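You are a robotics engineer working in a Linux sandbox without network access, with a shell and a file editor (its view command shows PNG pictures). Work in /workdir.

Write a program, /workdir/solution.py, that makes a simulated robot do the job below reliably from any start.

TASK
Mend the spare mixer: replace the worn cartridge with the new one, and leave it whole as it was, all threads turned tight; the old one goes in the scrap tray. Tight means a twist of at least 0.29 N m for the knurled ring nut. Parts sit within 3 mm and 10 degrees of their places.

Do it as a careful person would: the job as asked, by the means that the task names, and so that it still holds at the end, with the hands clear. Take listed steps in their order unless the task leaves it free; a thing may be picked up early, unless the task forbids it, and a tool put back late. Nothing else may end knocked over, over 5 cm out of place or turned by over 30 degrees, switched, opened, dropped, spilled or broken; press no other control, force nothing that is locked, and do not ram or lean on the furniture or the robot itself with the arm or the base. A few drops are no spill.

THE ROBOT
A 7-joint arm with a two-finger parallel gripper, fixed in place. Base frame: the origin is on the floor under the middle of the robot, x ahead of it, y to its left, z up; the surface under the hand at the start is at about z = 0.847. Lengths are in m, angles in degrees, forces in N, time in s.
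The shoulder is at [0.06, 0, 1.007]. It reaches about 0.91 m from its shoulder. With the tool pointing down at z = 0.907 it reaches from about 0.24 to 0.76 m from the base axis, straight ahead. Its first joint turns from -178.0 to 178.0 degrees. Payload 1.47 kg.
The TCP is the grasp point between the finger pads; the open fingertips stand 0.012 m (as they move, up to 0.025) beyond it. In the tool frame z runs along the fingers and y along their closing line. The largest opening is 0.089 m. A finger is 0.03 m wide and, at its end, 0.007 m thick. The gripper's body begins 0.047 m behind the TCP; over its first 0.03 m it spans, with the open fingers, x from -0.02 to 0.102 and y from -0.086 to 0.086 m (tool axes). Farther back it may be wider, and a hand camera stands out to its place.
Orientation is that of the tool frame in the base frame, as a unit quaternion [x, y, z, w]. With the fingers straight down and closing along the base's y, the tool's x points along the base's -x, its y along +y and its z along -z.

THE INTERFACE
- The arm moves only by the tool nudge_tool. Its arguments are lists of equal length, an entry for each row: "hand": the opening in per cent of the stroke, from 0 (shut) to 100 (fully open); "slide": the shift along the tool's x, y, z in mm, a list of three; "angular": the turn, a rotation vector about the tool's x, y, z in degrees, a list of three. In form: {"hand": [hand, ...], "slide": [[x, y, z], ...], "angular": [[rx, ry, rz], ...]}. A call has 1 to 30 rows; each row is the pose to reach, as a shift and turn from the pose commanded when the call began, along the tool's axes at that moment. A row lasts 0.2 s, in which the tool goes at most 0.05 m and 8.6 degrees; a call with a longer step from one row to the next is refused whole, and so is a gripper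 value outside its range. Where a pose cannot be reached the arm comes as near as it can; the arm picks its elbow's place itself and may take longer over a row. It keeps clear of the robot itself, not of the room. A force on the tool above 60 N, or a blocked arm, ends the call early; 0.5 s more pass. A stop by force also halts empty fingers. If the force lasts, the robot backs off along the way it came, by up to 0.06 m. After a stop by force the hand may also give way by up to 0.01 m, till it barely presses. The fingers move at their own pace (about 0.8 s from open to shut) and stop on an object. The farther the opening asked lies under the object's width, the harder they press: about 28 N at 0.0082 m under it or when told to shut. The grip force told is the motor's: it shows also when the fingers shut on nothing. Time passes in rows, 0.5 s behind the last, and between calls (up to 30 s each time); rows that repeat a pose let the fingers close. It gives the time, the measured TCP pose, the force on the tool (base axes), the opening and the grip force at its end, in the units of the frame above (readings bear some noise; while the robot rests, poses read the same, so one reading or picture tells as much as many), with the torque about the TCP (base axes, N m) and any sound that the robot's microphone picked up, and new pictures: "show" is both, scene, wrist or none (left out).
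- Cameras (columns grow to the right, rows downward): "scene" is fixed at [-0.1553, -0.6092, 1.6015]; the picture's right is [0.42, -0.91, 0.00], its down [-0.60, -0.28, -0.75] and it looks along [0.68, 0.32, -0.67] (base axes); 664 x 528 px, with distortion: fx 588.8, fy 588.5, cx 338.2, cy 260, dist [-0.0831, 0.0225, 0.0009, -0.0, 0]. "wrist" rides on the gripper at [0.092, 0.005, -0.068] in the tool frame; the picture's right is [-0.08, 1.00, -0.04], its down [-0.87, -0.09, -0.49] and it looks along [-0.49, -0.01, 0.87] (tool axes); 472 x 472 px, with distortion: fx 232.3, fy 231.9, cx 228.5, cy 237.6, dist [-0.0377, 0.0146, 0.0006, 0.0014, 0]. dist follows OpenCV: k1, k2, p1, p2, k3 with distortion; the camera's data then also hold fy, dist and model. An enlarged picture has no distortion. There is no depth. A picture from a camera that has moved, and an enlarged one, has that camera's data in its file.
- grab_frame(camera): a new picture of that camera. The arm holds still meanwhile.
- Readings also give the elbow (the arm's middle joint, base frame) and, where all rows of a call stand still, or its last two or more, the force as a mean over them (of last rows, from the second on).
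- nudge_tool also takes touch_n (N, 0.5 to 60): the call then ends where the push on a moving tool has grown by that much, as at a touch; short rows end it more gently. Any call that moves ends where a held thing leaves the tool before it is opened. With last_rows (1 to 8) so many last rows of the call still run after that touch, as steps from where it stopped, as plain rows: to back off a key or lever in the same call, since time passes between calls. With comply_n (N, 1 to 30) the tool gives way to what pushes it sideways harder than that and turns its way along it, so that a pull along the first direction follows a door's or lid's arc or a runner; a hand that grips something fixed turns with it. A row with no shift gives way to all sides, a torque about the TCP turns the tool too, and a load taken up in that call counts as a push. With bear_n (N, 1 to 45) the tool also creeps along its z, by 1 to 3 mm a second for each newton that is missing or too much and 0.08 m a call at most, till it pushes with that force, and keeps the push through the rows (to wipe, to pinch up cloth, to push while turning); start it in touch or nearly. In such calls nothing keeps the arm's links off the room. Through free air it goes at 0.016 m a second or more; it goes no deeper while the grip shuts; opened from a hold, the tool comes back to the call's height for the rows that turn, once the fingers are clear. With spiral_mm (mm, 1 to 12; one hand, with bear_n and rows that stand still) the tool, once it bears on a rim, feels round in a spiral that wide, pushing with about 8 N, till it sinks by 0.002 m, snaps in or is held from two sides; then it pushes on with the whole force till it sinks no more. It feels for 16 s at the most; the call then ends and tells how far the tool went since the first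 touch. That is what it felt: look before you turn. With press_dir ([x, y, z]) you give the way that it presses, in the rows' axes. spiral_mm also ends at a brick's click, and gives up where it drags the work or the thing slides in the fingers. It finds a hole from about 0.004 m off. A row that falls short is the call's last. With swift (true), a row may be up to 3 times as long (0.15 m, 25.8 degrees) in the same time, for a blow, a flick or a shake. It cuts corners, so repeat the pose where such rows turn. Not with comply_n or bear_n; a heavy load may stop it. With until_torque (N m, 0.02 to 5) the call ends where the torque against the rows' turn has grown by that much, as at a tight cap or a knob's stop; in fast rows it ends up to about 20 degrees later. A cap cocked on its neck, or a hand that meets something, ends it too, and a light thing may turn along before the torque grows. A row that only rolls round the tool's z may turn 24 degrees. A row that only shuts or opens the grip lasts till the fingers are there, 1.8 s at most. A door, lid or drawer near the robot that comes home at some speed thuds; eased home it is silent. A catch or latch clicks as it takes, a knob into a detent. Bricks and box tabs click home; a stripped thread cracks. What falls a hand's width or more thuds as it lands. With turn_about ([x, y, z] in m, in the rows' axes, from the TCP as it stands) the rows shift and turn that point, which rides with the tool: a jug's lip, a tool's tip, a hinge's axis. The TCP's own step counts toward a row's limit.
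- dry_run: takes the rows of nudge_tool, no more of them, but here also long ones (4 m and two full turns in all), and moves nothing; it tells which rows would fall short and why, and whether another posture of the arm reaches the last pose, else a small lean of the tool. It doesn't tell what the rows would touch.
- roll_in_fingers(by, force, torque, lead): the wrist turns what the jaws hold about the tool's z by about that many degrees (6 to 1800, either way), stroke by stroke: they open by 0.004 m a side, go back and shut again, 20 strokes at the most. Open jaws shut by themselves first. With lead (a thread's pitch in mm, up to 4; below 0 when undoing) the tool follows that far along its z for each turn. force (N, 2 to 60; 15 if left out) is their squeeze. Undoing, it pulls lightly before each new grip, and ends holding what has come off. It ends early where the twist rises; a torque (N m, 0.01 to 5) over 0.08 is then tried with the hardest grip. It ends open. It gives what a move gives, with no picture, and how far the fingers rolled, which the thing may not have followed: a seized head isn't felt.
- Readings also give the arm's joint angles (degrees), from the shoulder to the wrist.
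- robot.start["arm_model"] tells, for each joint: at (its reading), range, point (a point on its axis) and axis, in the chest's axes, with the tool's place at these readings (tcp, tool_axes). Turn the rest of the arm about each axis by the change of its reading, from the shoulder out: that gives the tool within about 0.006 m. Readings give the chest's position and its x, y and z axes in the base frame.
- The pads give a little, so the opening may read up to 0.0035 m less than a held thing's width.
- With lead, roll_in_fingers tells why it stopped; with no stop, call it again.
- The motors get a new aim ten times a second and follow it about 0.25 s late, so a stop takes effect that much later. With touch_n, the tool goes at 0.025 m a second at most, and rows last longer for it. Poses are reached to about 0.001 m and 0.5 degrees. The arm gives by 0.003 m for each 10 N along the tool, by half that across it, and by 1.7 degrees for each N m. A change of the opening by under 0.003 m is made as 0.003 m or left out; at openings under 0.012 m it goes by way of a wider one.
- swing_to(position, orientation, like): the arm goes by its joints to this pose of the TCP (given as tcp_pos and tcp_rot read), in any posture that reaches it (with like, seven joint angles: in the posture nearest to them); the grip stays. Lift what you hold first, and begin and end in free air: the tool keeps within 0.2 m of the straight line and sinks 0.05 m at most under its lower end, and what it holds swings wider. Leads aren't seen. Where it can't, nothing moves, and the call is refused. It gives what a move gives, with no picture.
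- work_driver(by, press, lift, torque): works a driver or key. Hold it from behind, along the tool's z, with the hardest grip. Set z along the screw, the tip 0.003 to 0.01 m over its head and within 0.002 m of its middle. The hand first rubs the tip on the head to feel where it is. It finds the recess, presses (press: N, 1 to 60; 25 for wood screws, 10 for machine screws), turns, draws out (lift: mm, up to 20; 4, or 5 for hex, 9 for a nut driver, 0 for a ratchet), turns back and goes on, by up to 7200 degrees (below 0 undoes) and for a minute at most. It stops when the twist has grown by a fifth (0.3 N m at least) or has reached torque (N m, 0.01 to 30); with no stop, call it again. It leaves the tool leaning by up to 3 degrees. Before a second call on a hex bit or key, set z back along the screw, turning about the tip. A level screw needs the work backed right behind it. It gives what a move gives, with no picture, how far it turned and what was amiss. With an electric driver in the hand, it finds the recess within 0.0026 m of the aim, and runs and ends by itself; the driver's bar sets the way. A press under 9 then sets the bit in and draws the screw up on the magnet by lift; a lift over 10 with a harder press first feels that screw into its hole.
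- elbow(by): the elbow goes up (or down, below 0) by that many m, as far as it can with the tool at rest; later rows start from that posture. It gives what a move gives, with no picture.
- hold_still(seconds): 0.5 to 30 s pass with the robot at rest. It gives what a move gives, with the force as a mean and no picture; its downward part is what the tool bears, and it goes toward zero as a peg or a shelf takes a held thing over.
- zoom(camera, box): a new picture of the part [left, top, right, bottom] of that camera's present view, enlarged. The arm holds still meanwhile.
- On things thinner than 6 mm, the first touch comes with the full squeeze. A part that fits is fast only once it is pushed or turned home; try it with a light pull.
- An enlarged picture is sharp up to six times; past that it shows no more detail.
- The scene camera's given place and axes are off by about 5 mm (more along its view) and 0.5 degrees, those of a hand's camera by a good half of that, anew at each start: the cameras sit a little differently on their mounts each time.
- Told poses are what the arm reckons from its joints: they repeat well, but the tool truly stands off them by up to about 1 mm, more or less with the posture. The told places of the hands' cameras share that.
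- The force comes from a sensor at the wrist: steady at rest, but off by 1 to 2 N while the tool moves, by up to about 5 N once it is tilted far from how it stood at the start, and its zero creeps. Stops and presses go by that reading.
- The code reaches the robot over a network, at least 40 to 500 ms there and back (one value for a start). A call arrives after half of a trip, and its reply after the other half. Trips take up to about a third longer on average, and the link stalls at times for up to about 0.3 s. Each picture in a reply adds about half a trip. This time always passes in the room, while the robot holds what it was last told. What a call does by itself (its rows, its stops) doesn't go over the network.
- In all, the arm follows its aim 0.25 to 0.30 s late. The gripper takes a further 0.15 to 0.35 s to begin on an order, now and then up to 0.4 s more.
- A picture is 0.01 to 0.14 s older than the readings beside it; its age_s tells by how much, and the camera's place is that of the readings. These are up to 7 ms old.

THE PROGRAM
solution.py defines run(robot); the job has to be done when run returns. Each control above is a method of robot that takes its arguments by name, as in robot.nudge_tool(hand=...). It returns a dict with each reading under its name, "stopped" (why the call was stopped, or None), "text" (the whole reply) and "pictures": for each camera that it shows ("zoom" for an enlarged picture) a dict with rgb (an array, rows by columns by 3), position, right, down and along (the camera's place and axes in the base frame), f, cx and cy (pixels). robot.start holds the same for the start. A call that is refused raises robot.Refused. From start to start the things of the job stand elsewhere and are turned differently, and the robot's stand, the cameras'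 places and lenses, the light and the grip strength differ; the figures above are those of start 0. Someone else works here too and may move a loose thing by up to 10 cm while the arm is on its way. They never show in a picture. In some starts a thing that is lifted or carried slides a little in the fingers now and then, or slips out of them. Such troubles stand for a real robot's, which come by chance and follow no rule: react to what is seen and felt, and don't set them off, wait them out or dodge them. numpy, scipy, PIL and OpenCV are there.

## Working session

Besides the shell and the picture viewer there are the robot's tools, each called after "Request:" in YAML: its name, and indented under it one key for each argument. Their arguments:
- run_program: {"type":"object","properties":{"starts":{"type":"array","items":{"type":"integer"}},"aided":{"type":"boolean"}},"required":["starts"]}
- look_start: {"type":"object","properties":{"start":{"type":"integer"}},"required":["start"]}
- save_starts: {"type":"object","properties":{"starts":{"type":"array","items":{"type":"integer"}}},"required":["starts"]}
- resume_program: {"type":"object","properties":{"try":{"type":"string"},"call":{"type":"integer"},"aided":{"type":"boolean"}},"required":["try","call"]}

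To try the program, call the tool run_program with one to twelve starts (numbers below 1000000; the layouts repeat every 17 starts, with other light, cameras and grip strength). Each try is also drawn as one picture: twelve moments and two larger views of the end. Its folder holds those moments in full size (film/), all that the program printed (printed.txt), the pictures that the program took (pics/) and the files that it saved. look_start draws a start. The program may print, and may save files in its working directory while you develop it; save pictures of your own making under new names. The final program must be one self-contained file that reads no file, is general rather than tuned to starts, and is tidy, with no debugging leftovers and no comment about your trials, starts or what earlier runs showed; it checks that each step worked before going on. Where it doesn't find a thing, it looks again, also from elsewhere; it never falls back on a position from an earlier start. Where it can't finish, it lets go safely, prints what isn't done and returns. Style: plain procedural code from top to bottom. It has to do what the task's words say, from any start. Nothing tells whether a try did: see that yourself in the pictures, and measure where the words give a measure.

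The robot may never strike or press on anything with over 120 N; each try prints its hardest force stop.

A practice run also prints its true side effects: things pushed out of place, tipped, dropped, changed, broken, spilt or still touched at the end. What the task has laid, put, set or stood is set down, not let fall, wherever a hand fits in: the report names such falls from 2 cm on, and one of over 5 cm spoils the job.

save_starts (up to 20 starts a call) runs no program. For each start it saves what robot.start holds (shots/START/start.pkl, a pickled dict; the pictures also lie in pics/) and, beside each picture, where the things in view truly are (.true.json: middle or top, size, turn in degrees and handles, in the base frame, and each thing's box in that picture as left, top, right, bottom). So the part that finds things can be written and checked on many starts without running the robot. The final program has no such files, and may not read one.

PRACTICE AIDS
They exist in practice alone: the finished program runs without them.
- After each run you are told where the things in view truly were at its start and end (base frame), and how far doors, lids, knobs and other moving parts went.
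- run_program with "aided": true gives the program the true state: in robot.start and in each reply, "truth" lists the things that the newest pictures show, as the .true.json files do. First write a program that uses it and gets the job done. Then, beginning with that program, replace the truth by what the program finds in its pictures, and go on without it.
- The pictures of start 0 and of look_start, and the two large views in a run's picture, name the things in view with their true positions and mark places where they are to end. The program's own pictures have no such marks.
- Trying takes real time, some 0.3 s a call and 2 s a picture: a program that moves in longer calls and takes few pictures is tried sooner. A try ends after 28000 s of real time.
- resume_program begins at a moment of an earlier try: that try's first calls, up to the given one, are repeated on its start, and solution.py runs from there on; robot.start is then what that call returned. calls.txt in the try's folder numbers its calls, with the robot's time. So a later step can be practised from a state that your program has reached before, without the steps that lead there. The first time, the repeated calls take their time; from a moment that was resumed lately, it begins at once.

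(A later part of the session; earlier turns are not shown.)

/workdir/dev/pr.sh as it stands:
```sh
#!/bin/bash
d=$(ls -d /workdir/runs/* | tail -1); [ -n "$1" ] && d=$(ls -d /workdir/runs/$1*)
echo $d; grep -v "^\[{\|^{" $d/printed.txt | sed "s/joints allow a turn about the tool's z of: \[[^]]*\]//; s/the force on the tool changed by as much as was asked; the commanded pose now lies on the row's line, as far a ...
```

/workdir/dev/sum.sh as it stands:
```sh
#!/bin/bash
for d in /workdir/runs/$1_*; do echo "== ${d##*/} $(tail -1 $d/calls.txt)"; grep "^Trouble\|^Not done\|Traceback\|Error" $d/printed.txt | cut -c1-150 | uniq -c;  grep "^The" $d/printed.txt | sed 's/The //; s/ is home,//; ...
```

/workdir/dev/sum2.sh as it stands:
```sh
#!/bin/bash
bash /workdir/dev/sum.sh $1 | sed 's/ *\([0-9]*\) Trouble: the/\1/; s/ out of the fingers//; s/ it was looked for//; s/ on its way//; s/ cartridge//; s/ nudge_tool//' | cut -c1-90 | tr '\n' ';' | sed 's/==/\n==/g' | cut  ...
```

Request:
run_program:
  starts: [153,154,155,156,157,158,159,160,161,162,163,167]

```text
start 153: the program ran to its end; ended at 952 s after 556 calls; force stops 0; side effects: none; picture: runs/033_start153/film.png
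truly, at the start (base frame, m): new cartridge middle [0.296, -0.338, 0.879], turned 178.0 degrees; chrome shroud middle [0.491, -0.304, 0.953], turned -134.0 degrees; mixer lever middle [0.471, -0.284, 0.989], turned -134.0 degrees; scrap tray top [0.362, -0.493, 0.852], turned -146.0 degrees; deodorant can middle [0.312, -0.24, 0.933], turned -88.0 degrees
truly, at the end (base frame, m): new cartridge middle [0.49, -0.303, 0.96], turned -135.0 degrees; knurled ring nut middle [0.491, -0.304, 0.951], turned -60.0 degrees; chrome shroud middle [0.491, -0.304, 0.953], turned -134.0 degrees; mixer lever middle [0.471, -0.284, 0.989], turned -134.0 degrees; worn cartridge middle [0.363, -0.492, 0.883], turned -138.0 degrees; scrap tray top [0.362, -0.494, 0.852], turned -146.0 degrees; deodorant can middle [0.312, -0.24, 0.933], turned -88.0 degrees

start 154: the program ran to its end; ended at 1049 s after 673 calls; force stops 0; side effects: none; picture: runs/033_start154/film.png
truly, at the start (base frame, m): new cartridge middle [0.311, -0.323, 0.863], turned 138.0 degrees; chrome shroud middle [0.453, -0.4, 0.936], turned -140.0 degrees; mixer lever middle [0.434, -0.377, 0.973], turned -140.0 degrees; scrap tray top [0.271, -0.539, 0.835], turned -129.0 degrees; hand cream tube middle [0.455, -0.211, 0.903], turned 100.0 degrees; bath salt box middle [0.132, -0.378, 0.883], turned 17.0 degrees
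truly, at the end (base frame, m): new cartridge middle [0.452, -0.398, 0.944], turned -139.0 degrees; knurled ring nut middle [0.453, -0.4, 0.935], turned 138.0 degrees; chrome shroud middle [0.453, -0.4, 0.936], turned -139.0 degrees; mixer lever middle [0.434, -0.377, 0.973], turned -140.0 degrees; worn cartridge middle [0.257, -0.528, 0.867], turned 15.0 degrees; scrap tray top [0.271, -0.539, 0.835], turned -129.0 degrees; hand cream tube middle [0.455, -0.211, 0.903], turned 100.0 degrees; leaflet middle [0.608, -0.611, 0.973], turned -156.0 degrees; scrap tray middle [0.271, -0.539, 0.844], turned -129.0 degrees; bath salt box middle [0.132, -0.378, 0.883], turned 17.0 degrees

start 155: the program ran to its end; ended at 1000 s after 557 calls; force stops 0; side effects: none; picture: runs/033_start155/film.png
truly, at the start (base frame, m): new cartridge middle [0.248, -0.48, 0.793], turned 89.0 degrees; chrome shroud middle [0.427, -0.522, 0.873], turned -149.0 degrees; mixer lever middle [0.411, -0.495, 0.913], turned -149.0 degrees; scrap tray top [0.241, -0.648, 0.762], turned 83.0 degrees
truly, at the end (base frame, m): new cartridge middle [0.426, -0.52, 0.881], turned -149.0 degrees; knurled ring nut middle [0.427, -0.522, 0.871], turned 3.0 degrees; chrome shroud middle [0.427, -0.522, 0.873], turned -149.0 degrees; mixer lever middle [0.411, -0.495, 0.913], turned -150.0 degrees; worn cartridge middle [0.24, -0.644, 0.797], turned -165.0 degrees; scrap tray top [0.241, -0.648, 0.762], turned 83.0 degrees; mini shower gel middle [0.417, -0.374, 0.805], turned 108.0 degrees

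start 156: the program ran to its end; ended at 1261 s after 731 calls; force stops 1, the hardest at 60 N; side effects: none; picture: runs/033_start156/film.png
truly, at the start (base frame, m): new cartridge middle [0.426, 0.553, 0.753], turned 156.0 degrees; chrome shroud middle [0.297, 0.622, 0.828], turned -36.0 degrees; mixer lever middle [0.28, 0.599, 0.865], turned -36.0 degrees; scrap tray top [0.496, 0.452, 0.725], turned 80.0 degrees; cotton ball jar middle [0.528, 0.199, 0.796], turned -154.0 degrees; scrap tray middle [0.496, 0.452, 0.734], turned 80.0 degrees
truly, at the end (base frame, m): new cartridge middle [0.296, 0.621, 0.835], turned -37.0 degrees; knurled ring nut middle [0.297, 0.622, 0.826], turned 53.0 degrees; chrome shroud middle [0.297, 0.622, 0.828], turned -40.0 degrees; mixer lever middle [0.279, 0.599, 0.865], turned -37.0 degrees; worn cartridge middle [0.495, 0.453, 0.757], turned -106.0 degrees; scrap tray top [0.497, 0.452, 0.725], turned 80.0 degrees; leaflet middle [0.47, 0.824, 0.849], turned -30.0 degrees; scrap tray middle [0.497, 0.452, 0.734], turned 80.0 degrees

start 157: the program ran to its end; ended at 1354 s after 782 calls; force stops 0; side effects: none; picture: runs/033_start157/film.png
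truly, at the start (base frame, m): new cartridge middle [0.389, -0.242, 0.813], turned -3.0 degrees; chrome shroud middle [0.504, -0.332, 0.895], turned -132.0 degrees; mixer lever middle [0.481, -0.31, 0.935], turned -132.0 degrees; scrap tray top [0.333, -0.404, 0.782], turned -151.0 degrees; scrap tray middle [0.333, -0.404, 0.791], turned -151.0 degrees
truly, at the end (base frame, m): new cartridge middle [0.503, -0.33, 0.903], turned -135.0 degrees; knurled ring nut middle [0.504, -0.332, 0.893], turned -66.0 degrees; chrome shroud middle [0.504, -0.332, 0.895], turned -124.0 degrees; mixer lever middle [0.481, -0.31, 0.935], turned -132.0 degrees; worn cartridge middle [0.331, -0.405, 0.817], turned -120.0 degrees; scrap tray top [0.333, -0.404, 0.782], turned -151.0 degrees; leaflet middle [0.702, -0.546, 0.922], turned -117.0 degrees; scrap tray middle [0.333, -0.404, 0.791], turned -151.0 degrees; toothbrush cup middle [0.426, -0.602, 0.831], turned 131.0 degrees

start 158: the program ran to its end; ended at 1596 s after 979 calls; force stops 0; side effects: none; picture: runs/033_start158/film.png
truly, at the start (base frame, m): new cartridge middle [0.452, -0.415, 0.837], turned 158.0 degrees; chrome shroud middle [0.544, -0.324, 0.916], turned -127.0 degrees; mixer lever middle [0.52, -0.306, 0.956], turned -127.0 degrees; scrap tray top [0.33, -0.502, 0.807], turned -113.0 degrees
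truly, at the end (base frame, m): new cartridge middle [0.399, -0.395, 0.837], turned -154.0 degrees; knurled ring nut middle [0.55, -0.128, 0.814], turned 50.0 degrees; chrome shroud middle [0.37, -0.307, 0.818], turned -165.0 degrees; mixer lever middle [0.44, -0.198, 0.822], turned -39.0 degrees; worn cartridge middle [0.343, -0.531, 0.841], turned -170.0 degrees; scrap tray top [0.33, -0.502, 0.807], turned -113.0 degrees; scrap tray middle [0.33, -0.502, 0.816], turned -113.0 degrees

start 159: the program ran to its end; ended at 953 s after 539 calls; force stops 0; side effects: none; picture: runs/033_start159/film.png
truly, at the start (base frame, m): new cartridge middle [0.459, -0.179, 0.785], turned 86.0 degrees; chrome shroud middle [0.548, -0.102, 0.854], turned -104.0 degrees; mixer lever middle [0.52, -0.094, 0.888], turned -104.0 degrees; scrap tray top [0.41, -0.296, 0.759], turned 27.0 degrees; scrap tray middle [0.41, -0.296, 0.768], turned 27.0 degrees; soap refill bottle middle [0.473, 0.118, 0.852], turned 159.0 degrees
truly, at the end (base frame, m): new cartridge middle [0.547, -0.101, 0.861], turned -99.0 degrees; knurled ring nut middle [0.548, -0.102, 0.852], turned -47.0 degrees; chrome shroud middle [0.548, -0.102, 0.854], turned -104.0 degrees; mixer lever middle [0.52, -0.094, 0.888], turned -104.0 degrees; worn cartridge middle [0.41, -0.295, 0.789], turned -149.0 degrees; scrap tray top [0.41, -0.296, 0.759], turned 27.0 degrees; plaster box middle [0.669, 0.007, 0.812], turned 162.0 degrees; soap refill bottle middle [0.473, 0.118, 0.852], turned 159.0 degrees; leaflet middle [0.805, -0.2, 0.896], turned -121.0 degrees; scrap tray middle [0.41, -0.296, 0.768], turned 27.0 degrees

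start 160: the program ran to its end; ended at 1014 s after 531 calls; force stops 0; side effects: none; picture: runs/033_start160/film.png
truly, at the start (base frame, m): new cartridge middle [0.536, -0.459, 0.683], turned -126.0 degrees; chrome shroud middle [0.623, -0.395, 0.746], turned -136.0 degrees; mixer lever middle [0.606, -0.377, 0.777], turned -136.0 degrees; scrap tray top [0.485, -0.565, 0.659], turned 127.0 degrees; bath salt box middle [0.37, -0.274, 0.702], turned -59.0 degrees; deodorant can middle [0.326, -0.454, 0.732], turned 18.0 degrees
truly, at the end (base frame, m): new cartridge middle [0.622, -0.394, 0.752], turned -135.0 degrees; knurled ring nut middle [0.623, -0.395, 0.744], turned -82.0 degrees; chrome shroud middle [0.623, -0.395, 0.746], turned -135.0 degrees; mixer lever middle [0.606, -0.377, 0.777], turned -136.0 degrees; worn cartridge middle [0.471, -0.55, 0.686], turned 121.0 degrees; scrap tray top [0.485, -0.565, 0.659], turned 127.0 degrees; leaflet middle [0.808, -0.607, 0.777], turned -145.0 degrees; bath salt box middle [0.37, -0.274, 0.702], turned -59.0 degrees; scrap tray middle [0.485, -0.565, 0.667], turned 127.0 degrees; deodorant can middle [0.326, -0.454, 0.732], turned 18.0 degrees

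start 161: the program ran to its end; ended at 2154 s after 1072 calls; force stops 0; side effects: mixer nut is still touched; picture: runs/033_start161/film.png
truly, at the start (base frame, m): new cartridge middle [0.44, -0.384, 0.691], turned 118.0 degrees; chrome shroud middle [0.597, -0.239, 0.755], turned -128.0 degrees; mixer lever middle [0.576, -0.222, 0.787], turned -128.0 degrees; scrap tray top [0.385, -0.464, 0.668], turned -141.0 degrees; cream cleanser middle [0.26, -0.297, 0.768], turned -162.0 degrees; hand cream tube middle [0.145, -0.505, 0.732], turned 137.0 degrees; scrap tray middle [0.385, -0.464, 0.676], turned -141.0 degrees
truly, at the end (base frame, m): chrome shroud middle [0.439, -0.293, 0.676], turned 127.0 degrees; mixer lever middle [0.623, -0.094, 0.679], turned -67.0 degrees; deodorant can middle [0.843, -0.018, 0.744], turned -171.0 degrees

start 162: the program ran to its end; ended at 1232 s after 790 calls; force stops 0; side effects: none; picture: runs/033_start162/film.png
truly, at the start (base frame, m): new cartridge middle [0.477, -0.419, 0.724], turned -154.0 degrees; chrome shroud middle [0.64, -0.339, 0.787], turned -131.0 degrees; mixer lever middle [0.619, -0.322, 0.819], turned -131.0 degrees; scrap tray top [0.46, -0.557, 0.7], turned -108.0 degrees; scrap tray middle [0.46, -0.557, 0.708], turned -108.0 degrees
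truly, at the end (base frame, m): new cartridge middle [0.639, -0.338, 0.794], turned -132.0 degrees; knurled ring nut middle [0.64, -0.339, 0.786], turned -74.0 degrees; chrome shroud middle [0.64, -0.339, 0.787], turned -130.0 degrees; mixer lever middle [0.619, -0.322, 0.819], turned -130.0 degrees; worn cartridge middle [0.461, -0.553, 0.728], turned 150.0 degrees; scrap tray top [0.46, -0.557, 0.7], turned -108.0 degrees; leaflet middle [0.87, -0.42, 0.811], turned -123.0 degrees; scrap tray middle [0.46, -0.557, 0.708], turned -108.0 degrees

start 163: the program ran to its end; ended at 980 s after 559 calls; force stops 0; side effects: none; picture: runs/033_start163/film.png
truly, at the start (base frame, m): new cartridge middle [0.427, -0.373, 0.725], turned -148.0 degrees; chrome shroud middle [0.569, -0.275, 0.799], turned -127.0 degrees; mixer lever middle [0.546, -0.258, 0.835], turned -127.0 degrees; scrap tray top [0.516, -0.508, 0.697], turned -134.0 degrees; spray bottle middle [0.209, -0.589, 0.838], turned 61.0 degrees
truly, at the end (base frame, m): new cartridge middle [0.568, -0.274, 0.806], turned -127.0 degrees; knurled ring nut middle [0.569, -0.275, 0.797], turned 122.0 degrees; chrome shroud middle [0.569, -0.275, 0.799], turned -126.0 degrees; mixer lever middle [0.546, -0.257, 0.835], turned -128.0 degrees; worn cartridge middle [0.516, -0.505, 0.729], turned 135.0 degrees; scrap tray top [0.516, -0.508, 0.697], turned -134.0 degrees; scrap tray middle [0.516, -0.508, 0.706], turned -134.0 degrees

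start 167: the program ran to its end; ended at 1095 s after 594 calls; force stops 0; side effects: none; picture: runs/033_start167/film.png
truly, at the start (base frame, m): new cartridge middle [0.303, -0.436, 0.668], turned 33.0 degrees; chrome shroud middle [0.465, -0.386, 0.73], turned -138.0 degrees; mixer lever middle [0.446, -0.366, 0.761], turned -138.0 degrees; scrap tray top [0.348, -0.575, 0.645], turned 153.0 degrees; soap refill bottle middle [0.3, -0.239, 0.734], turned 25.0 degrees; toothpaste tube middle [0.178, -0.393, 0.717], turned 139.0 degrees
truly, at the end (base frame, m): new cartridge middle [0.464, -0.385, 0.736], turned -139.0 degrees; knurled ring nut middle [0.465, -0.386, 0.728], turned -88.0 degrees; chrome shroud middle [0.465, -0.386, 0.73], turned -119.0 degrees; mixer lever middle [0.447, -0.366, 0.761], turned -138.0 degrees; worn cartridge middle [0.35, -0.575, 0.671], turned -151.0 degrees; scrap tray top [0.348, -0.575, 0.645], turned 153.0 degrees; soap refill bottle middle [0.3, -0.239, 0.734], turned 25.0 degrees; scrap tray middle [0.348, -0.575, 0.652], turned 153.0 degrees; toothpaste tube middle [0.178, -0.393, 0.717], turned 139.0 degrees; leaflet middle [0.598, -0.705, 0.761], turned -125.0 degrees
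```

```bash
cd /workdir && bash dev/sum2.sh 033; for d in runs/033*; do bash dev/pr.sh $(basename $d) 150 | sed -n '/persist(refit, shroud)/,/persist(refit, lever)/p' | grep "snap\|push(0, 46.*False" | cut -c1-110; done
```

```text
== 033_start153 556 951.7 s;new -0.3|nut 0.4 N m, -1.4|shroud +0.1|lever +0.1|mixer is mended.|;
== 033_start154 673 1049.0 s;new +0.1|nut 0.4 N m, -0.3|shroud +0.2|lever -0.1|mixer is mended.|;
== 033_start155 557 1000.2 s;1 views are not centred on the mixer.;new +0.1|nut 0.4 N m, +0.3|shroud -0.1|lever +0.2|mixer is mended.|;
== 033_start156 731 1260.9 s;      1 Trouble: stopped in row 6: the force on the tool passed its limit at 60 N (the rea;1 lever is not where.;new +0.6|nut 0.4 N m, +0.4|shroud -0.1|lever +0.1|mixer is mended.|;
== 033_start157 782 1354.1 s;1 shroud slipped.;1 lever slipped.;1 part is not between the fingers.;1 lever is not where.;1 lever slipped.;new -0.3|nut 0.4 N m, -1.2|shroud -0.3|lever -0.1|mixer is mended.|;
== 033_start158 979 1595.6 s;14 new has shifted in the fingers.;      1 Not done: put in the new, screw on the nut, put on the shroud, put on the lever.;;
== 033_start159 539 952.5 s;new -0.2|nut 0.4 N m, -1.3|shroud +0.0|lever -0.1|mixer is mended.|;
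== 033_start160 531 1013.6 s;new -0.1|nut 0.4 N m, -0.6|shroud +0.0|lever -0.2|mixer is mended.|;
== 033_start161 1072 2153.4 s;3 nut slipped.;4 nut is not where.;1 part is not between the fingers.;6 nut is not where.;      1 Not done: screw on the nut, put on the shroud, put on the lever.;new -0.3|;
== 033_start162 790 1232.2 s;new +0.1|nut 0.4 N m, -0.1|shroud +0.3|lever +0.0|mixer is mended.|;
== 033_start163 559 979.5 s;new +0.3|nut 0.4 N m, +0.2|shroud +0.0|lever -0.1|mixer is mended.|;
== 033_start167 594 1094.4 s;1 part is not between the fingers.;1 shroud is not where.;new +0.1|nut 0.4 N m, -0.7|shroud -0.1|lever +0.0|mixer is mended.|;

   ! heard: snap t855 p[ 491.6 -302.3  991.7] w-35 l-1 F[-8.3  6.7 39.2] g20.4 j13
   ! heard: snap t948 p[ 453.1 -400.3  975.9] w-55 l-2 F[-2.8  2.8 11.8] g26.0 j9
   ! heard: snap t904 p[ 426.9 -522.   913.8] w4 l-2 F[-4.8  7.6 17.9] g27.6 j8
   ! heard: snap | stopped in row 2: the held thing left the tool; the commanded pose is now th t1052 p[295.6 
  push(0, 46, [-0.09, 0.04, 0.07]) = False t1052 p[295.6 621.8 867.8] w-45 l-1 F[ 1.4 -2.3  3.4] g21.8 j-14 
  ! heard: snap | stopped in row 11: TOUCH t917 p[ 504.7 -331.7  935.6] w20 l-2 F[ 0.7  0.7 -0.7] g26.8 j14
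   ! heard: snap t823 p[ 548.4 -101.8  892.8] w-12 l-2 F[-5.2  1.5  8.4] g24.8 j-1
   ! heard: snap t899 p[ 624.9 -394.4  782.9] w-4 l-2 F[-7.1  4.7 14.9] g23.2 j4
   ! heard: snap t1125 p[ 641.6 -338.7  824. ] w-64 l-2 F[-7.3  3.  30.3] g23.2 j-3
   ! heard: snap t879 p[ 569.  -274.4  837.8] w-7 l-2 F[-6.2  3.1 13. ] g25.3 j-5
   ! heard: snap t997 p[ 465.  -386.7  767.5] w3 l-2 F[-5.4  4.3 14.3] g24.9 j-32
```

```bash
cd /workdir && bash dev/pr.sh 033_start158 200 | grep -v "swing\|survey\|step " | sed -n '1,9p;/persist(scrap/,$p' | head -44; cat dev/d2.py
```

```text
/workdir/runs/033_start158
>persist(find_mixer)
 fit_mixer(list, [0.5431, -0.3334, 0.7578]) = <p[ 544.  -328.7  792.6] yaw143.6 tilt0.0 sc0.72> t30 p[ 265.4 -245.2 1206.8] w140 l-0 F[-0.1 -0.1 -0.6] g88.9 j-17 
 fit_mixer(list, [0.6331, -0.5484, 0.8628]) = <p[ 618.2 -625.1  792.4] yaw42.3 tilt0.0 sc0.30> t30 p[ 265.4 -245.2 1206.8] w140 l-0 F[-0.1 -0.1 -0.6] g88.9 j-17 
 fit_mixer(list, [0.7181, -0.4434, 0.8478]) = <p[ 750.6 -452.1  806.3] yaw-47.5 tilt0.0 sc0.30> t30 p[ 265.4 -245.2 1206.8] w140 l-0 F[-0.1 -0.1 -0.6] g88.9 j-17 
 fit_mixer(list, [0.5531, -0.2434, 0.9078]) = <p[ 537.  -257.8  847.5] yaw54.3 tilt0.0 sc0.40> t30 p[ 265.4 -245.2 1206.8] w140 l-0 F[-0.1 -0.1 -0.6] g88.9 j-17 
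 adopt(<p[ 544.  -328.7  792.6] yaw143.6 tilt0.0 sc0.72>, [-0.0004, -0.0031, 0.0024, 0.0019, 0.005, 0.0019]) = None t30 p[ 265.4 -245.2 1206.8] w140 l-0 F[-0.1 -0.1 -0.6] g88.9 j-17 s[109. 110.]
 adopt(<p[ 545.3 -326.9  796.2] yaw143.7 tilt0.0 sc0.73>, [0.0014, -0.0004, 0.0002, -0.0019, 0.0006, -0.0004]) = None t73 p[ 546.3 -328.7 1056.5] w-94 l0 F[ 0.  -0.1 -0.2] g88.9 j-33 s[108.6 108.5]
>persist(gauge_mixer)
>persist(scrap, worn cartridge)
 feel_top(worn cartridge) = 0.9585 t422 p[ 544.4 -324.4 1017. ] w3 l-0 F[ 0.1  0.2 -0.4] g0.0 j-14 
  best_grip(<p[ 544.2 -324.8  890.2] yaw143.7 tilt0.0 sc0.73>) = ([0.5831, -33.8508, 0.9493, -12.5239, 0.0],0.0195,[0.0, 0.0, 1.0]) t422 p[ 544.4 -324.4 1017. ] w3 l-0 F[ 0.1  0.2 -0.4] g0.0 j-14 
  pull(0.9794, [-0.06, 0.47, 0.08]) = True t450 p[ 544.7 -325.   980. ] w-13 l-0 F[ 0.   0.5 -0.2] g19.6 j-15 
 grasp(worn cartridge) = True t452 p[ 544.6 -324.5 1046. ] w-12 l-0 F[-0.2  0.4 -0.3] g19.6 j-14 
  weigh_up() = True t456 p[ 329.5 -503.7  899.3] w-2 l0 F[-0.1  0.3 -0.4] g19.6 j-4 <p[-23.6  -0.1 -63.2] yaw164.5 tilt19.9 sc0.51>
  ! stopped in row 10: TOUCH t461 p[ 329.2 -505.2  866.7] w-2 l20 F[0.3 0.5 0.3] g19.6 j-5
 set_down([0.3286, -0.5037, 0.806], 300) = None t466 p[ 321.2 -491.8  920.4] w-2 l20 F[ 0.1  0.7 -0.4] g39.2 j-4 
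>persist(refit, new cartridge)
 inspect(new cartridge, [0.4535, -0.4165, 0.8388]) = <p[ 453.6 -417.3  804.7] yaw68.1 tilt0.0 sc0.92> t510 p[ 453.  -420.3  913.9] w28 l-0 F[-0.2  0.1  0.2] g70.0 j-5 
  best_grip(<p[ 453.6 -417.3  804.7] yaw68.1 tilt0.0 sc0.92>) = ([0.5736, -46.6728, 0.8637, 50.1911, 0.0],0.0195,[0.0, 0.0, 1.0]) t510 p[ 453.  -420.3  913.9] w28 l-0 F[-0.2  0.1  0.2] g70.0 j-5 
 grasp(new cartridge) = True t528 p[ 453.5 -417.2  953.5] w50 l0 F[-0.1  0.3 -0.3] g19.6 j-1 
  weigh_up() = False t533 p[ 544.5 -324.8 1002.7] w-12 l0 F[ 0.   0.3 -0.3] g19.6 j-12 <p[ -0.3   0.  -59.8] yaw165.1 tilt0.0 sc0.92>
Trouble: the new cartridge has shifted in the fingers.
  weigh_up() = False t539 p[ 400.2 -397.6  897.2] w-0 l0 F[ 0.1  0.3 -0.4] g19.6 j-8 <p[ -0.3   0.  -59.8] yaw165.1 tilt0.0 sc0.92>
  ! stopped in row 6: TOUCH t543 p[ 400.5 -398.   864.3] w0 l0 F[0.1 0.3 0.2] g19.6 j-8
 set_down([0.4003, -0.3969, 0.802], -49.3917) = None t547 p[ 400.6 -397.3  917. ] w0 l0 F[ 0.   0.4 -0.3] g39.2 j-7 
 inspect(new cartridge, [0.4004, -0.3977, 0.8389]) = <p[ 403.3 -397.1  804.9] yaw116.1 tilt0.0 sc0.95> t589 p[ 401.9 -402.2  912.5] w-5 l0 F[-0.1  0.6  0. ] g70.0 j-1 
  best_grip(<p[ 403.3 -397.1  804.9] yaw116.1 tilt0.0 sc0.95>) = ([0.5249, -49.1533, 0.8639, -0.2248, 0.0],0.0195,[0.0, 0.0, 1.0]) t589 p[ 401.9 -402.2  912.5] w-5 l0 F[-0.1  0.6  0. ] g70.0 j-1 
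 grasp(new cartridge) = True t607 p[ 403.2 -397.1  951.9] w-0 l-0 F[-0.2  0.2 -0.5] g19.6 j-0 
  weigh_up() = False t611 p[ 544.2 -324.8 1002.7] w-12 l-0 F[-0.1  0.3 -0.2] g19.6 j-8 <p[  0.4   0.  -59. ] yaw165.0 tilt0.4 sc0.95>
Trouble: the new cartridge has shifted in the fingers.
  weigh_up() = False t616 p[ 401.  -398.1  896.8] w-0 l-0 F[-0.3  0.4  0.2] g19.6 j0 <p[  0.4   0.  -59. ] yaw165.0 tilt0.4 sc0.95>
  ! stopped in row 6: TOUCH t620 p[ 400.5 -397.2  863.5] w-0 l-1 F[-0.2  0.5  0.3] g19.6 j0
 set_down([0.4003, -0.3969, 0.802], -49.3917) = None t624 p[ 399.9 -397.6  917.2] w-0 l-1 F[-0.4  0.5  0. ] g39.2 j1 
 inspect(new cartridge, [0.4005, -0.397, 0.8388]) = <p[ 402.4 -395.5  804.9] yaw116.2 tilt0.0 sc0.97> t666 p[ 402.5 -402.2  914.3] w-5 l0 F[-0.2  0.4  0.4] g70.0 j-2 
  best_grip(<p[ 402.4 -395.5  804.9] yaw116.2 tilt0.0 sc0.97>) = ([0.5232, -49.1188, 0.864, -0.3514, 0.0],0.0195,[0.0, 0.0, 1.0]) t666 p[ 402.5 -402.2  914.3] w-5 l0 F[-0.2  0.4  0.4] g70.0 j-2 
 grasp(new cartridge) = True t687 p[ 402.1 -395.8  951.8] w-1 l0 F[-0.4  0.4  0. ] g19.6 j-1 
  weigh_up() = False t691 p[ 544.4 -326.  1002.2] w-13 l-0 F[-0.2  0.4  0. ] g19.6 j-6 <p[ -0.1   0.2 -58.8] yaw164.8 tilt0.3 sc0.97>
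Trouble: the new cartridge has shifted in the fingers.
  weigh_up() = False t696 p[ 400.6 -396.5  895.9] w0 l-0 F[-0.4  0.6  0.4] g19.6 j-2 <p[ -0.1   0.2 -58.8] yaw164.8 tilt0.3 sc0.97>
  ! stopped in row 5: TOUCH t700 p[ 400.9 -397.   864. ] w0 l0 F[-0.1  0.3  0.3] g19.6 j-2
 set_down([0.4003, -0.3969, 0.802], -49.3917) = None t704 p[ 400.4 -396.3  916.5] w0 l-0 F[-0.3  0.5  0.1] g39.2 j-1 
 inspect(new cartridge, [0.4008, -0.3969, 0.8396]) = <p[ 400.5 -398.1  804.8] yaw115.4 tilt0.0 sc0.93> t744 p[ 396.6 -399.8  913. ] w70 l-0 F[-0.4  0.4  0.3] g70.0 j1 
  best_grip(<p[ 400.5 -398.1  804.8] yaw115.4 tilt0.0 sc0.93>) = ([0.5238, -49.4588, 0.8639, 0.1331, 0.0],0.0195,[0.0, 0.0, 1.0]) t744 p[ 396.6 -399.8  913. ] w70 l-0 F[-0.4  0.4  0.3] g70.0 j1 
import pickle,glob,numpy as np
from PIL import Image
def load(run):
    M=pickle.load(open(f'{run}/meta2.pkl','rb')); P={}
    for f in glob.glob(f'{run}/pics/*.png'):
        im=np.array(Image.open(f).convert('RGB')); P[int(im.sum())]=(im,f)
    for m in M:
        if m['sum'] in P: m['pic']['rgb'],m['file']=P[m['sum']]
    return [m for m in M if 'file' in m]
```

```bash
cd /workdir && bash dev/pr.sh 033_start161 200 | grep -v "swing\|survey\|step " | sed -n '/persist(screw_on/,$p' | head -40;  bash dev/pr.sh 033_start156 180 | grep -B7 -A6 "limit at" | grep -v swing | head -22
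```

```text
>persist(screw_on, nut)
 inspect(nut, [0.5134, -0.0688, 0.6744]) = <p[512.7 -68.7 665.2] yaw96.0 tilt0.0 sc0.96> t591 p[518.2 -66.4 774.7] w7 l-0 F[-0.3  0.3 -0.9] g69.6 j-24 
  best_grip(<p[512.7 -68.7 665.2] yaw96.0 tilt0.0 sc0.96>) = ([0.4579, -8.6269, 0.6917, 15.3975, 0.0],0.0392,[0.0, 0.0, 1.0]) t591 p[518.2 -66.4 774.7] w7 l-0 F[-0.3  0.3 -0.9] g69.6 j-24 
 grasp(nut) = True t609 p[512.7 -67.7 767.4] w16 l0 F[-0.7  0.3 -1.3] g39.2 j-21 
  ! heard: thud | stopped in row 7: the held thing left the tool; the commanded pose is now th t611 p[ 547.2 -120.   836.4] w25 l-0 F[-0.3  0.2 -1. ] g0.0 j-21
Trouble: the nut slipped out of the fingers.
 likely_places(nut) = [[0.5329, -0.0739, 0.665],[0.4729, -0.4089, 0.665],[0.3979, -0.3789, 0.665],[0.1529, -0.4489, 0.665]] t644 p[ 308.9 -208.1 1082.1] w140 l-0 F[-0.1  0.4 -0.9] g88.8 j-19 
 inspect(nut, [0.5329, -0.0739, 0.665]) = <p[533.6 -74.5 683.6] yaw-38.2 tilt179.9 sc0.93> t658 p[537.5 -70.6 774.7] w6 l0 F[-0.2  0.1 -0.9] g70.0 j-8 
  best_grip(<p[533.6 -74.5 683.6] yaw-38.2 tilt179.9 sc0.93>) = ([0.4694, -8.2558, 0.6979, -150.0767, -28.0],0.0398,[-1.0, -0.0, -0.0018]) t658 p[537.5 -70.6 774.7] w6 l0 F[-0.2  0.1 -0.9] g70.0 j-8 
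 grasp(nut) = False t684 p[524.4 -67.2 773. ] w-150 l-28 F[-0.4  0.4 -2. ] g39.6 j-11 
  weigh_up() = True t691 p[688.3  72.3 731.5] w-72 l62 F[-0.1  1.2 -0.5] g39.6 j-39 <p[ -2.7   0.1 -18.4] yaw179.6 tilt152.2 sc0.75>
  ! stopped in row 6: TOUCH t695 p[687.9  72.8 695.3] w-72 l62 F[0.2 1.6 0. ] g39.6 j-39
 set_down([0.6929, 0.0961, 0.665], 78.6329) = None t700 p[679.3  33.6 764.7] w-75 l62 F[-0.1  1.3 -0.6] g59.6 j-40 
 inspect(nut, [0.6928, 0.0965, 0.6844]) = <p[698.7  86.9 685.5] yaw-104.0 tilt90.1 sc0.95> t708 p[694.8 101.1 773.8] w-21 l-0 F[-0.1  0.4 -0.8] g69.6 j7 
  best_grip(<p[698.7  86.9 685.5] yaw-104.0 tilt90.1 sc0.95>) = ([0.654, 9.82, 0.7002, -67.013, -28.0],0.0398,[-0.0011, 0.0, 1.0]) t708 p[694.8 101.1 773.8] w-21 l-0 F[-0.1  0.4 -0.8] g69.6 j7 
 grasp(nut) = False t731 p[704.6 111.7 775.7] w-66 l-28 F[-0.4  0.  -2.2] g39.6 j13 
  weigh_up() = True t735 p[690.3  66.5 725.8] w-72 l62 F[ 0.3  1.4 -1. ] g39.6 j-42 <p[-14.6  -0.1 -25.7] yaw-0.2 tilt61.7 sc0.97>
  ! stopped in row 6: TOUCH t739 p[689.6  66.3 689.6] w-71 l62 F[ 0.2  1.2 -0.3] g39.6 j-41
 set_down([0.6929, 0.0811, 0.665], 77.3012) = None t744 p[680.9  26.9 765.4] w-75 l62 F[ 0.1  1.4 -0.4] g60.1 j-43 
 inspect(nut, [0.6931, 0.0816, 0.6736]) = <p[693.5  82.3 665.3] yaw77.3 tilt0.0 sc0.98> t752 p[694.7  87.  774.9] w-22 l0 F[-0.2 -0.1 -1. ] g70.0 j5 
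  best_grip(<p[693.5  82.3 665.3] yaw77.3 tilt0.0 sc0.98>) = ([0.6388, 7.3991, 0.6918, -39.8619, 0.0],0.0392,[0.0, 0.0, 1.0]) t752 p[694.7  87.  774.9] w-22 l0 F[-0.2 -0.1 -1. ] g70.0 j5 
 grasp(nut) = True t771 p[693.   82.  765.8] w-40 l-0 F[-0.5 -0.2 -1.4] g39.2 j4 
  ! heard: thud | stopped in row 8: the held thing left the tool; the commanded pose is now th t774 p[691.9  60.8 951.1] w-40 l0 F[-0.4 -0.3 -0.8] g0.0 j4
Trouble: the nut slipped out of the fingers.
 likely_places(nut) = [[0.7879, -0.0189, 0.665],[0.3979, -0.3839, 0.665],[0.4729, -0.4089, 0.665],[0.0929, 0.2011, 0.665]] t803 p[ 307.9 -208.3 1081.4] w140 l0 F[-0.5 -0.3 -0.9] g88.8 j-25 
 inspect(nut, [0.7879, -0.0189, 0.665]) = <p[796.4 -13.1 687. ] yaw54.1 tilt91.3 sc0.90> t821 p[733.1 -77.5 904. ] w129 l-0 F[-0.5  0.1 -1. ] g70.0 j-9 
  best_grip(<p[796.4 -13.1 687. ] yaw54.1 tilt91.3 sc0.90>) = ([0.712, -2.8002, 0.7013, 122.6551, -28.0],0.0398,[-0.023, 0.0, 0.9997]) t821 p[733.1 -77.5 904. ] w129 l-0 F[-0.5  0.1 -1. ] g70.0 j-9 
 grasp(nut) = False t851 p[770.6 -34.9 775.3] w123 l-28 F[-0.3  0.6 -1.7] g39.2 j-25 
  weigh_up() = True t864 p[537.2 -37.5 731.9] w-71 l63 F[-0.2  1.  -1.3] g39.2 j-12 <p[-29.1  -0.  -38.5] yaw0.3 tilt49.8 sc0.76>
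  ! stopped in row 10: TOUCH t868 p[539.2 -32.9 707.8] w-71 l48 F[ 0.   1.2 -0.5] g39.2 j-4
 set_down([0.5429, -0.0239, 0.665], 67.1658) = None t873 p[526.1 -63.5 766.6] w-75 l49 F[-0.2  1.4 -1. ] g59.2 j-2 
 inspect(nut, [0.543, -0.0241, 0.6696]) = <p[543.6 -25.9 683.5] yaw-112.3 tilt179.7 sc0.94> t880 p[546.4 -20.4 773.3] w-3 l-0 F[-0.2 -0.2 -0.7] g70.4 j27 
  best_grip(<p[543.6 -25.9 683.5] yaw-112.3 tilt179.7 sc0.94>) = ([0.4882, -1.7763, 0.6978, -69.4382, -28.0],0.0398,[-1.0, -0.0, 0.0052]) t880 p[546.4 -20.4 773.3] w-3 l-0 F[-0.2 -0.2 -0.7] g70.4 j27 
 grasp(nut) = False t902 p[548.1 -15.2 773. ] w-70 l-28 F[-0.2 -0.6 -2. ] g39.2 j31 
  weigh_up() = True t906 p[548.9 -45.8 731.9] w-72 l62 F[ 0.   1.1 -1.4] g39.2 j-30 <p[ -3.1   0.  -18.1] yaw179.3 tilt151.9 sc0.76>
  ! stopped in row 6: TOUCH t911 p[548.6 -46.  695. ] w-73 l62 F[ 0.4  1.1 -0.6] g39.2 j-30
 set_down([0.5579, -0.0239, 0.665], 67.2511) = None t915 p[533.2 -81.9 766.2] w-77 l62 F[-0.1  1.1 -0.3] g59.6 j-29 
 inspect(nut, [0.5577, -0.0241, 0.6839]) = <p[555.2 -32.  686. ] yaw-109.6 tilt90.1 sc0.91> t923 p[562.2 -21.1 775.7] w-2 l0 F[-0.1  0.5 -0.6] g70.4 j-15 
  best_grip(<p[555.2 -32.  686. ] yaw-109.6 tilt90.1 sc0.91>) = ([0.505, -0.9772, 0.7006, -68.4594, -28.0],0.0398,[-0.0023, -0.0, 1.0]) t923 p[562.2 -21.1 775.7] w-2 l0 F[-0.1  0.5 -0.6] g70.4 j-15 
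 grasp(nut) = False t946 p[565.1  -8.5 774.7] w-68 l-28 F[-0.5 -0.5 -2.1] g38.8 j-9 
/workdir/runs/033_start156
>persist(find_mixer)
  !  t21 p[ 785.8  -20.  1051.3] w-4 l23 F[-16.7  35.2  -4.6] g89.0 j15
  ! stopped in row 6: the force on the tool passed its limit at 60 N (the readings are from af t24 p[ 703.9  -96.3 1066.1] w10 l19 F[-1.  -0.3 -0.7] g89.0 j24
Trouble: stopped in row 6: the force on the tool passed its limit at 60 N (the readings are from after the stop); the commanded pose is now the measured one.
 survey() = None t55 p[ 361.4  312.2 1053.6] w140 l0 F[0.  0.3 0.1] g89.0 j-6 
 fit_mixer(list, [0.2967, 0.6294, 0.6933]) = <p[295.8 622.6 721.9] yaw-126.4 tilt0.0 sc0.73> t55 p[ 361.4  312.2 1053.6] w140 l0 F[0.  0.3 0.1] g89.0 j-6 
 fit_mixer(list, [0.5267, 0.1994, 0.8433]) = <p[536.9 195.6 834.8] yaw-152.8 tilt0.0 sc0.16> t55 p[ 361.4  312.2 1053.6] w140 l0 F[0.  0.3 0.1] g89.0 j-6 
 fit_mixer(list, [0.4167, 0.6344, 0.5883]) = <p[445.6 678.  544.7] yaw-35.4 tilt0.0 sc0.24> t55 p[ 361.4  312.2 1053.6] w140 l0 F[0.  0.3 0.1] g89.0 j-6 
```

```bash
cd /workdir && bash dev/pr.sh 033_start161 200 | grep -v "swing\|survey\|step " | sed -n '/persist(screw_on/,$p' | sed -n 41,50p; python3 - <<'EOF'
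from PIL import Image
import glob
a=Image.open('/workdir/runs/033_start156/pics/000_scene.png').convert('RGB')
fs=sorted(glob.glob('/workdir/runs/033_start161/film/*.png')); print(fs[-1], Image.open(fs[-1]).size)
b=Image.open(fs[-1]).convert('RGB'); b=b.resize((int(b.width*a.height/b.height),a.height))
c=Image.new('RGB',(a.width+b.width,a.height)); c.paste(a,(0,0)); c.paste(b,(a.width,0)); c.save('/workdir/dev/o1.png')
EOF
```

```text
  ! heard: thud | stopped in row 22: the held thing left the tool; the commanded pose is now t t951 p[538.4 -47.2 969.3] w9 l14 F[-0.5 -0.3 -1.4] g0.0 j-16
Trouble: the nut slipped out of the fingers.
 ! heard: thud t952 p[538.4 -46.9 969. ] w9 l14 F[-0.3  0.1 -0.9] g12.0 j-16
 likely_places(nut) = [[0.1779, -0.5939, 0.665],[0.9079, -0.0489, 0.665],[0.6029, -0.5039, 0.665]] t983 p[ 334.1 -171.7 1081.3] w140 l-0 F[-0.4 -0.1 -0.5] g88.8 j-28 
 inspect(nut, [0.1779, -0.5939, 0.665]) = None t997 p[ 364.1 -491.6  868.1] w92 l30 F[-0.4 -0.3 -0.5] g70.0 j2 
 inspect(nut, [0.9079, -0.0489, 0.665]) = None t1061 p[695.9 -45.1 867.8] w-4 l30 F[-0.7  0.3 -1.1] g70.0 j-43 
 inspect(nut, [0.6029, -0.5039, 0.665]) = None t1073 p[ 522.7 -508.   903.2] w132 l-0 F[0.  0.6 0. ] g70.0 j-9 
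Trouble: the nut is not where it was looked for.
 likely_places(nut) = [[0.8629, 0.2711, 0.665],[0.8779, 0.0511, 0.665],[0.8179, 0.3111, 0.665],[0.4729, -0.4039, 0.665]] t1110 p[ 276.7 -240.9 1082. ] w140 l-0 F[-0.2  0.2 -0.9] g88.8 j-24 
 inspect(nut, [0.8629, 0.2711, 0.665]) = None t1179 p[751.  164.2 774.2] w-32 l30 F[ 0.2  0.5 -0.5] g70.0 j-43 
/workdir/runs/033_start161/film/11_2154s.png (640, 400)
```

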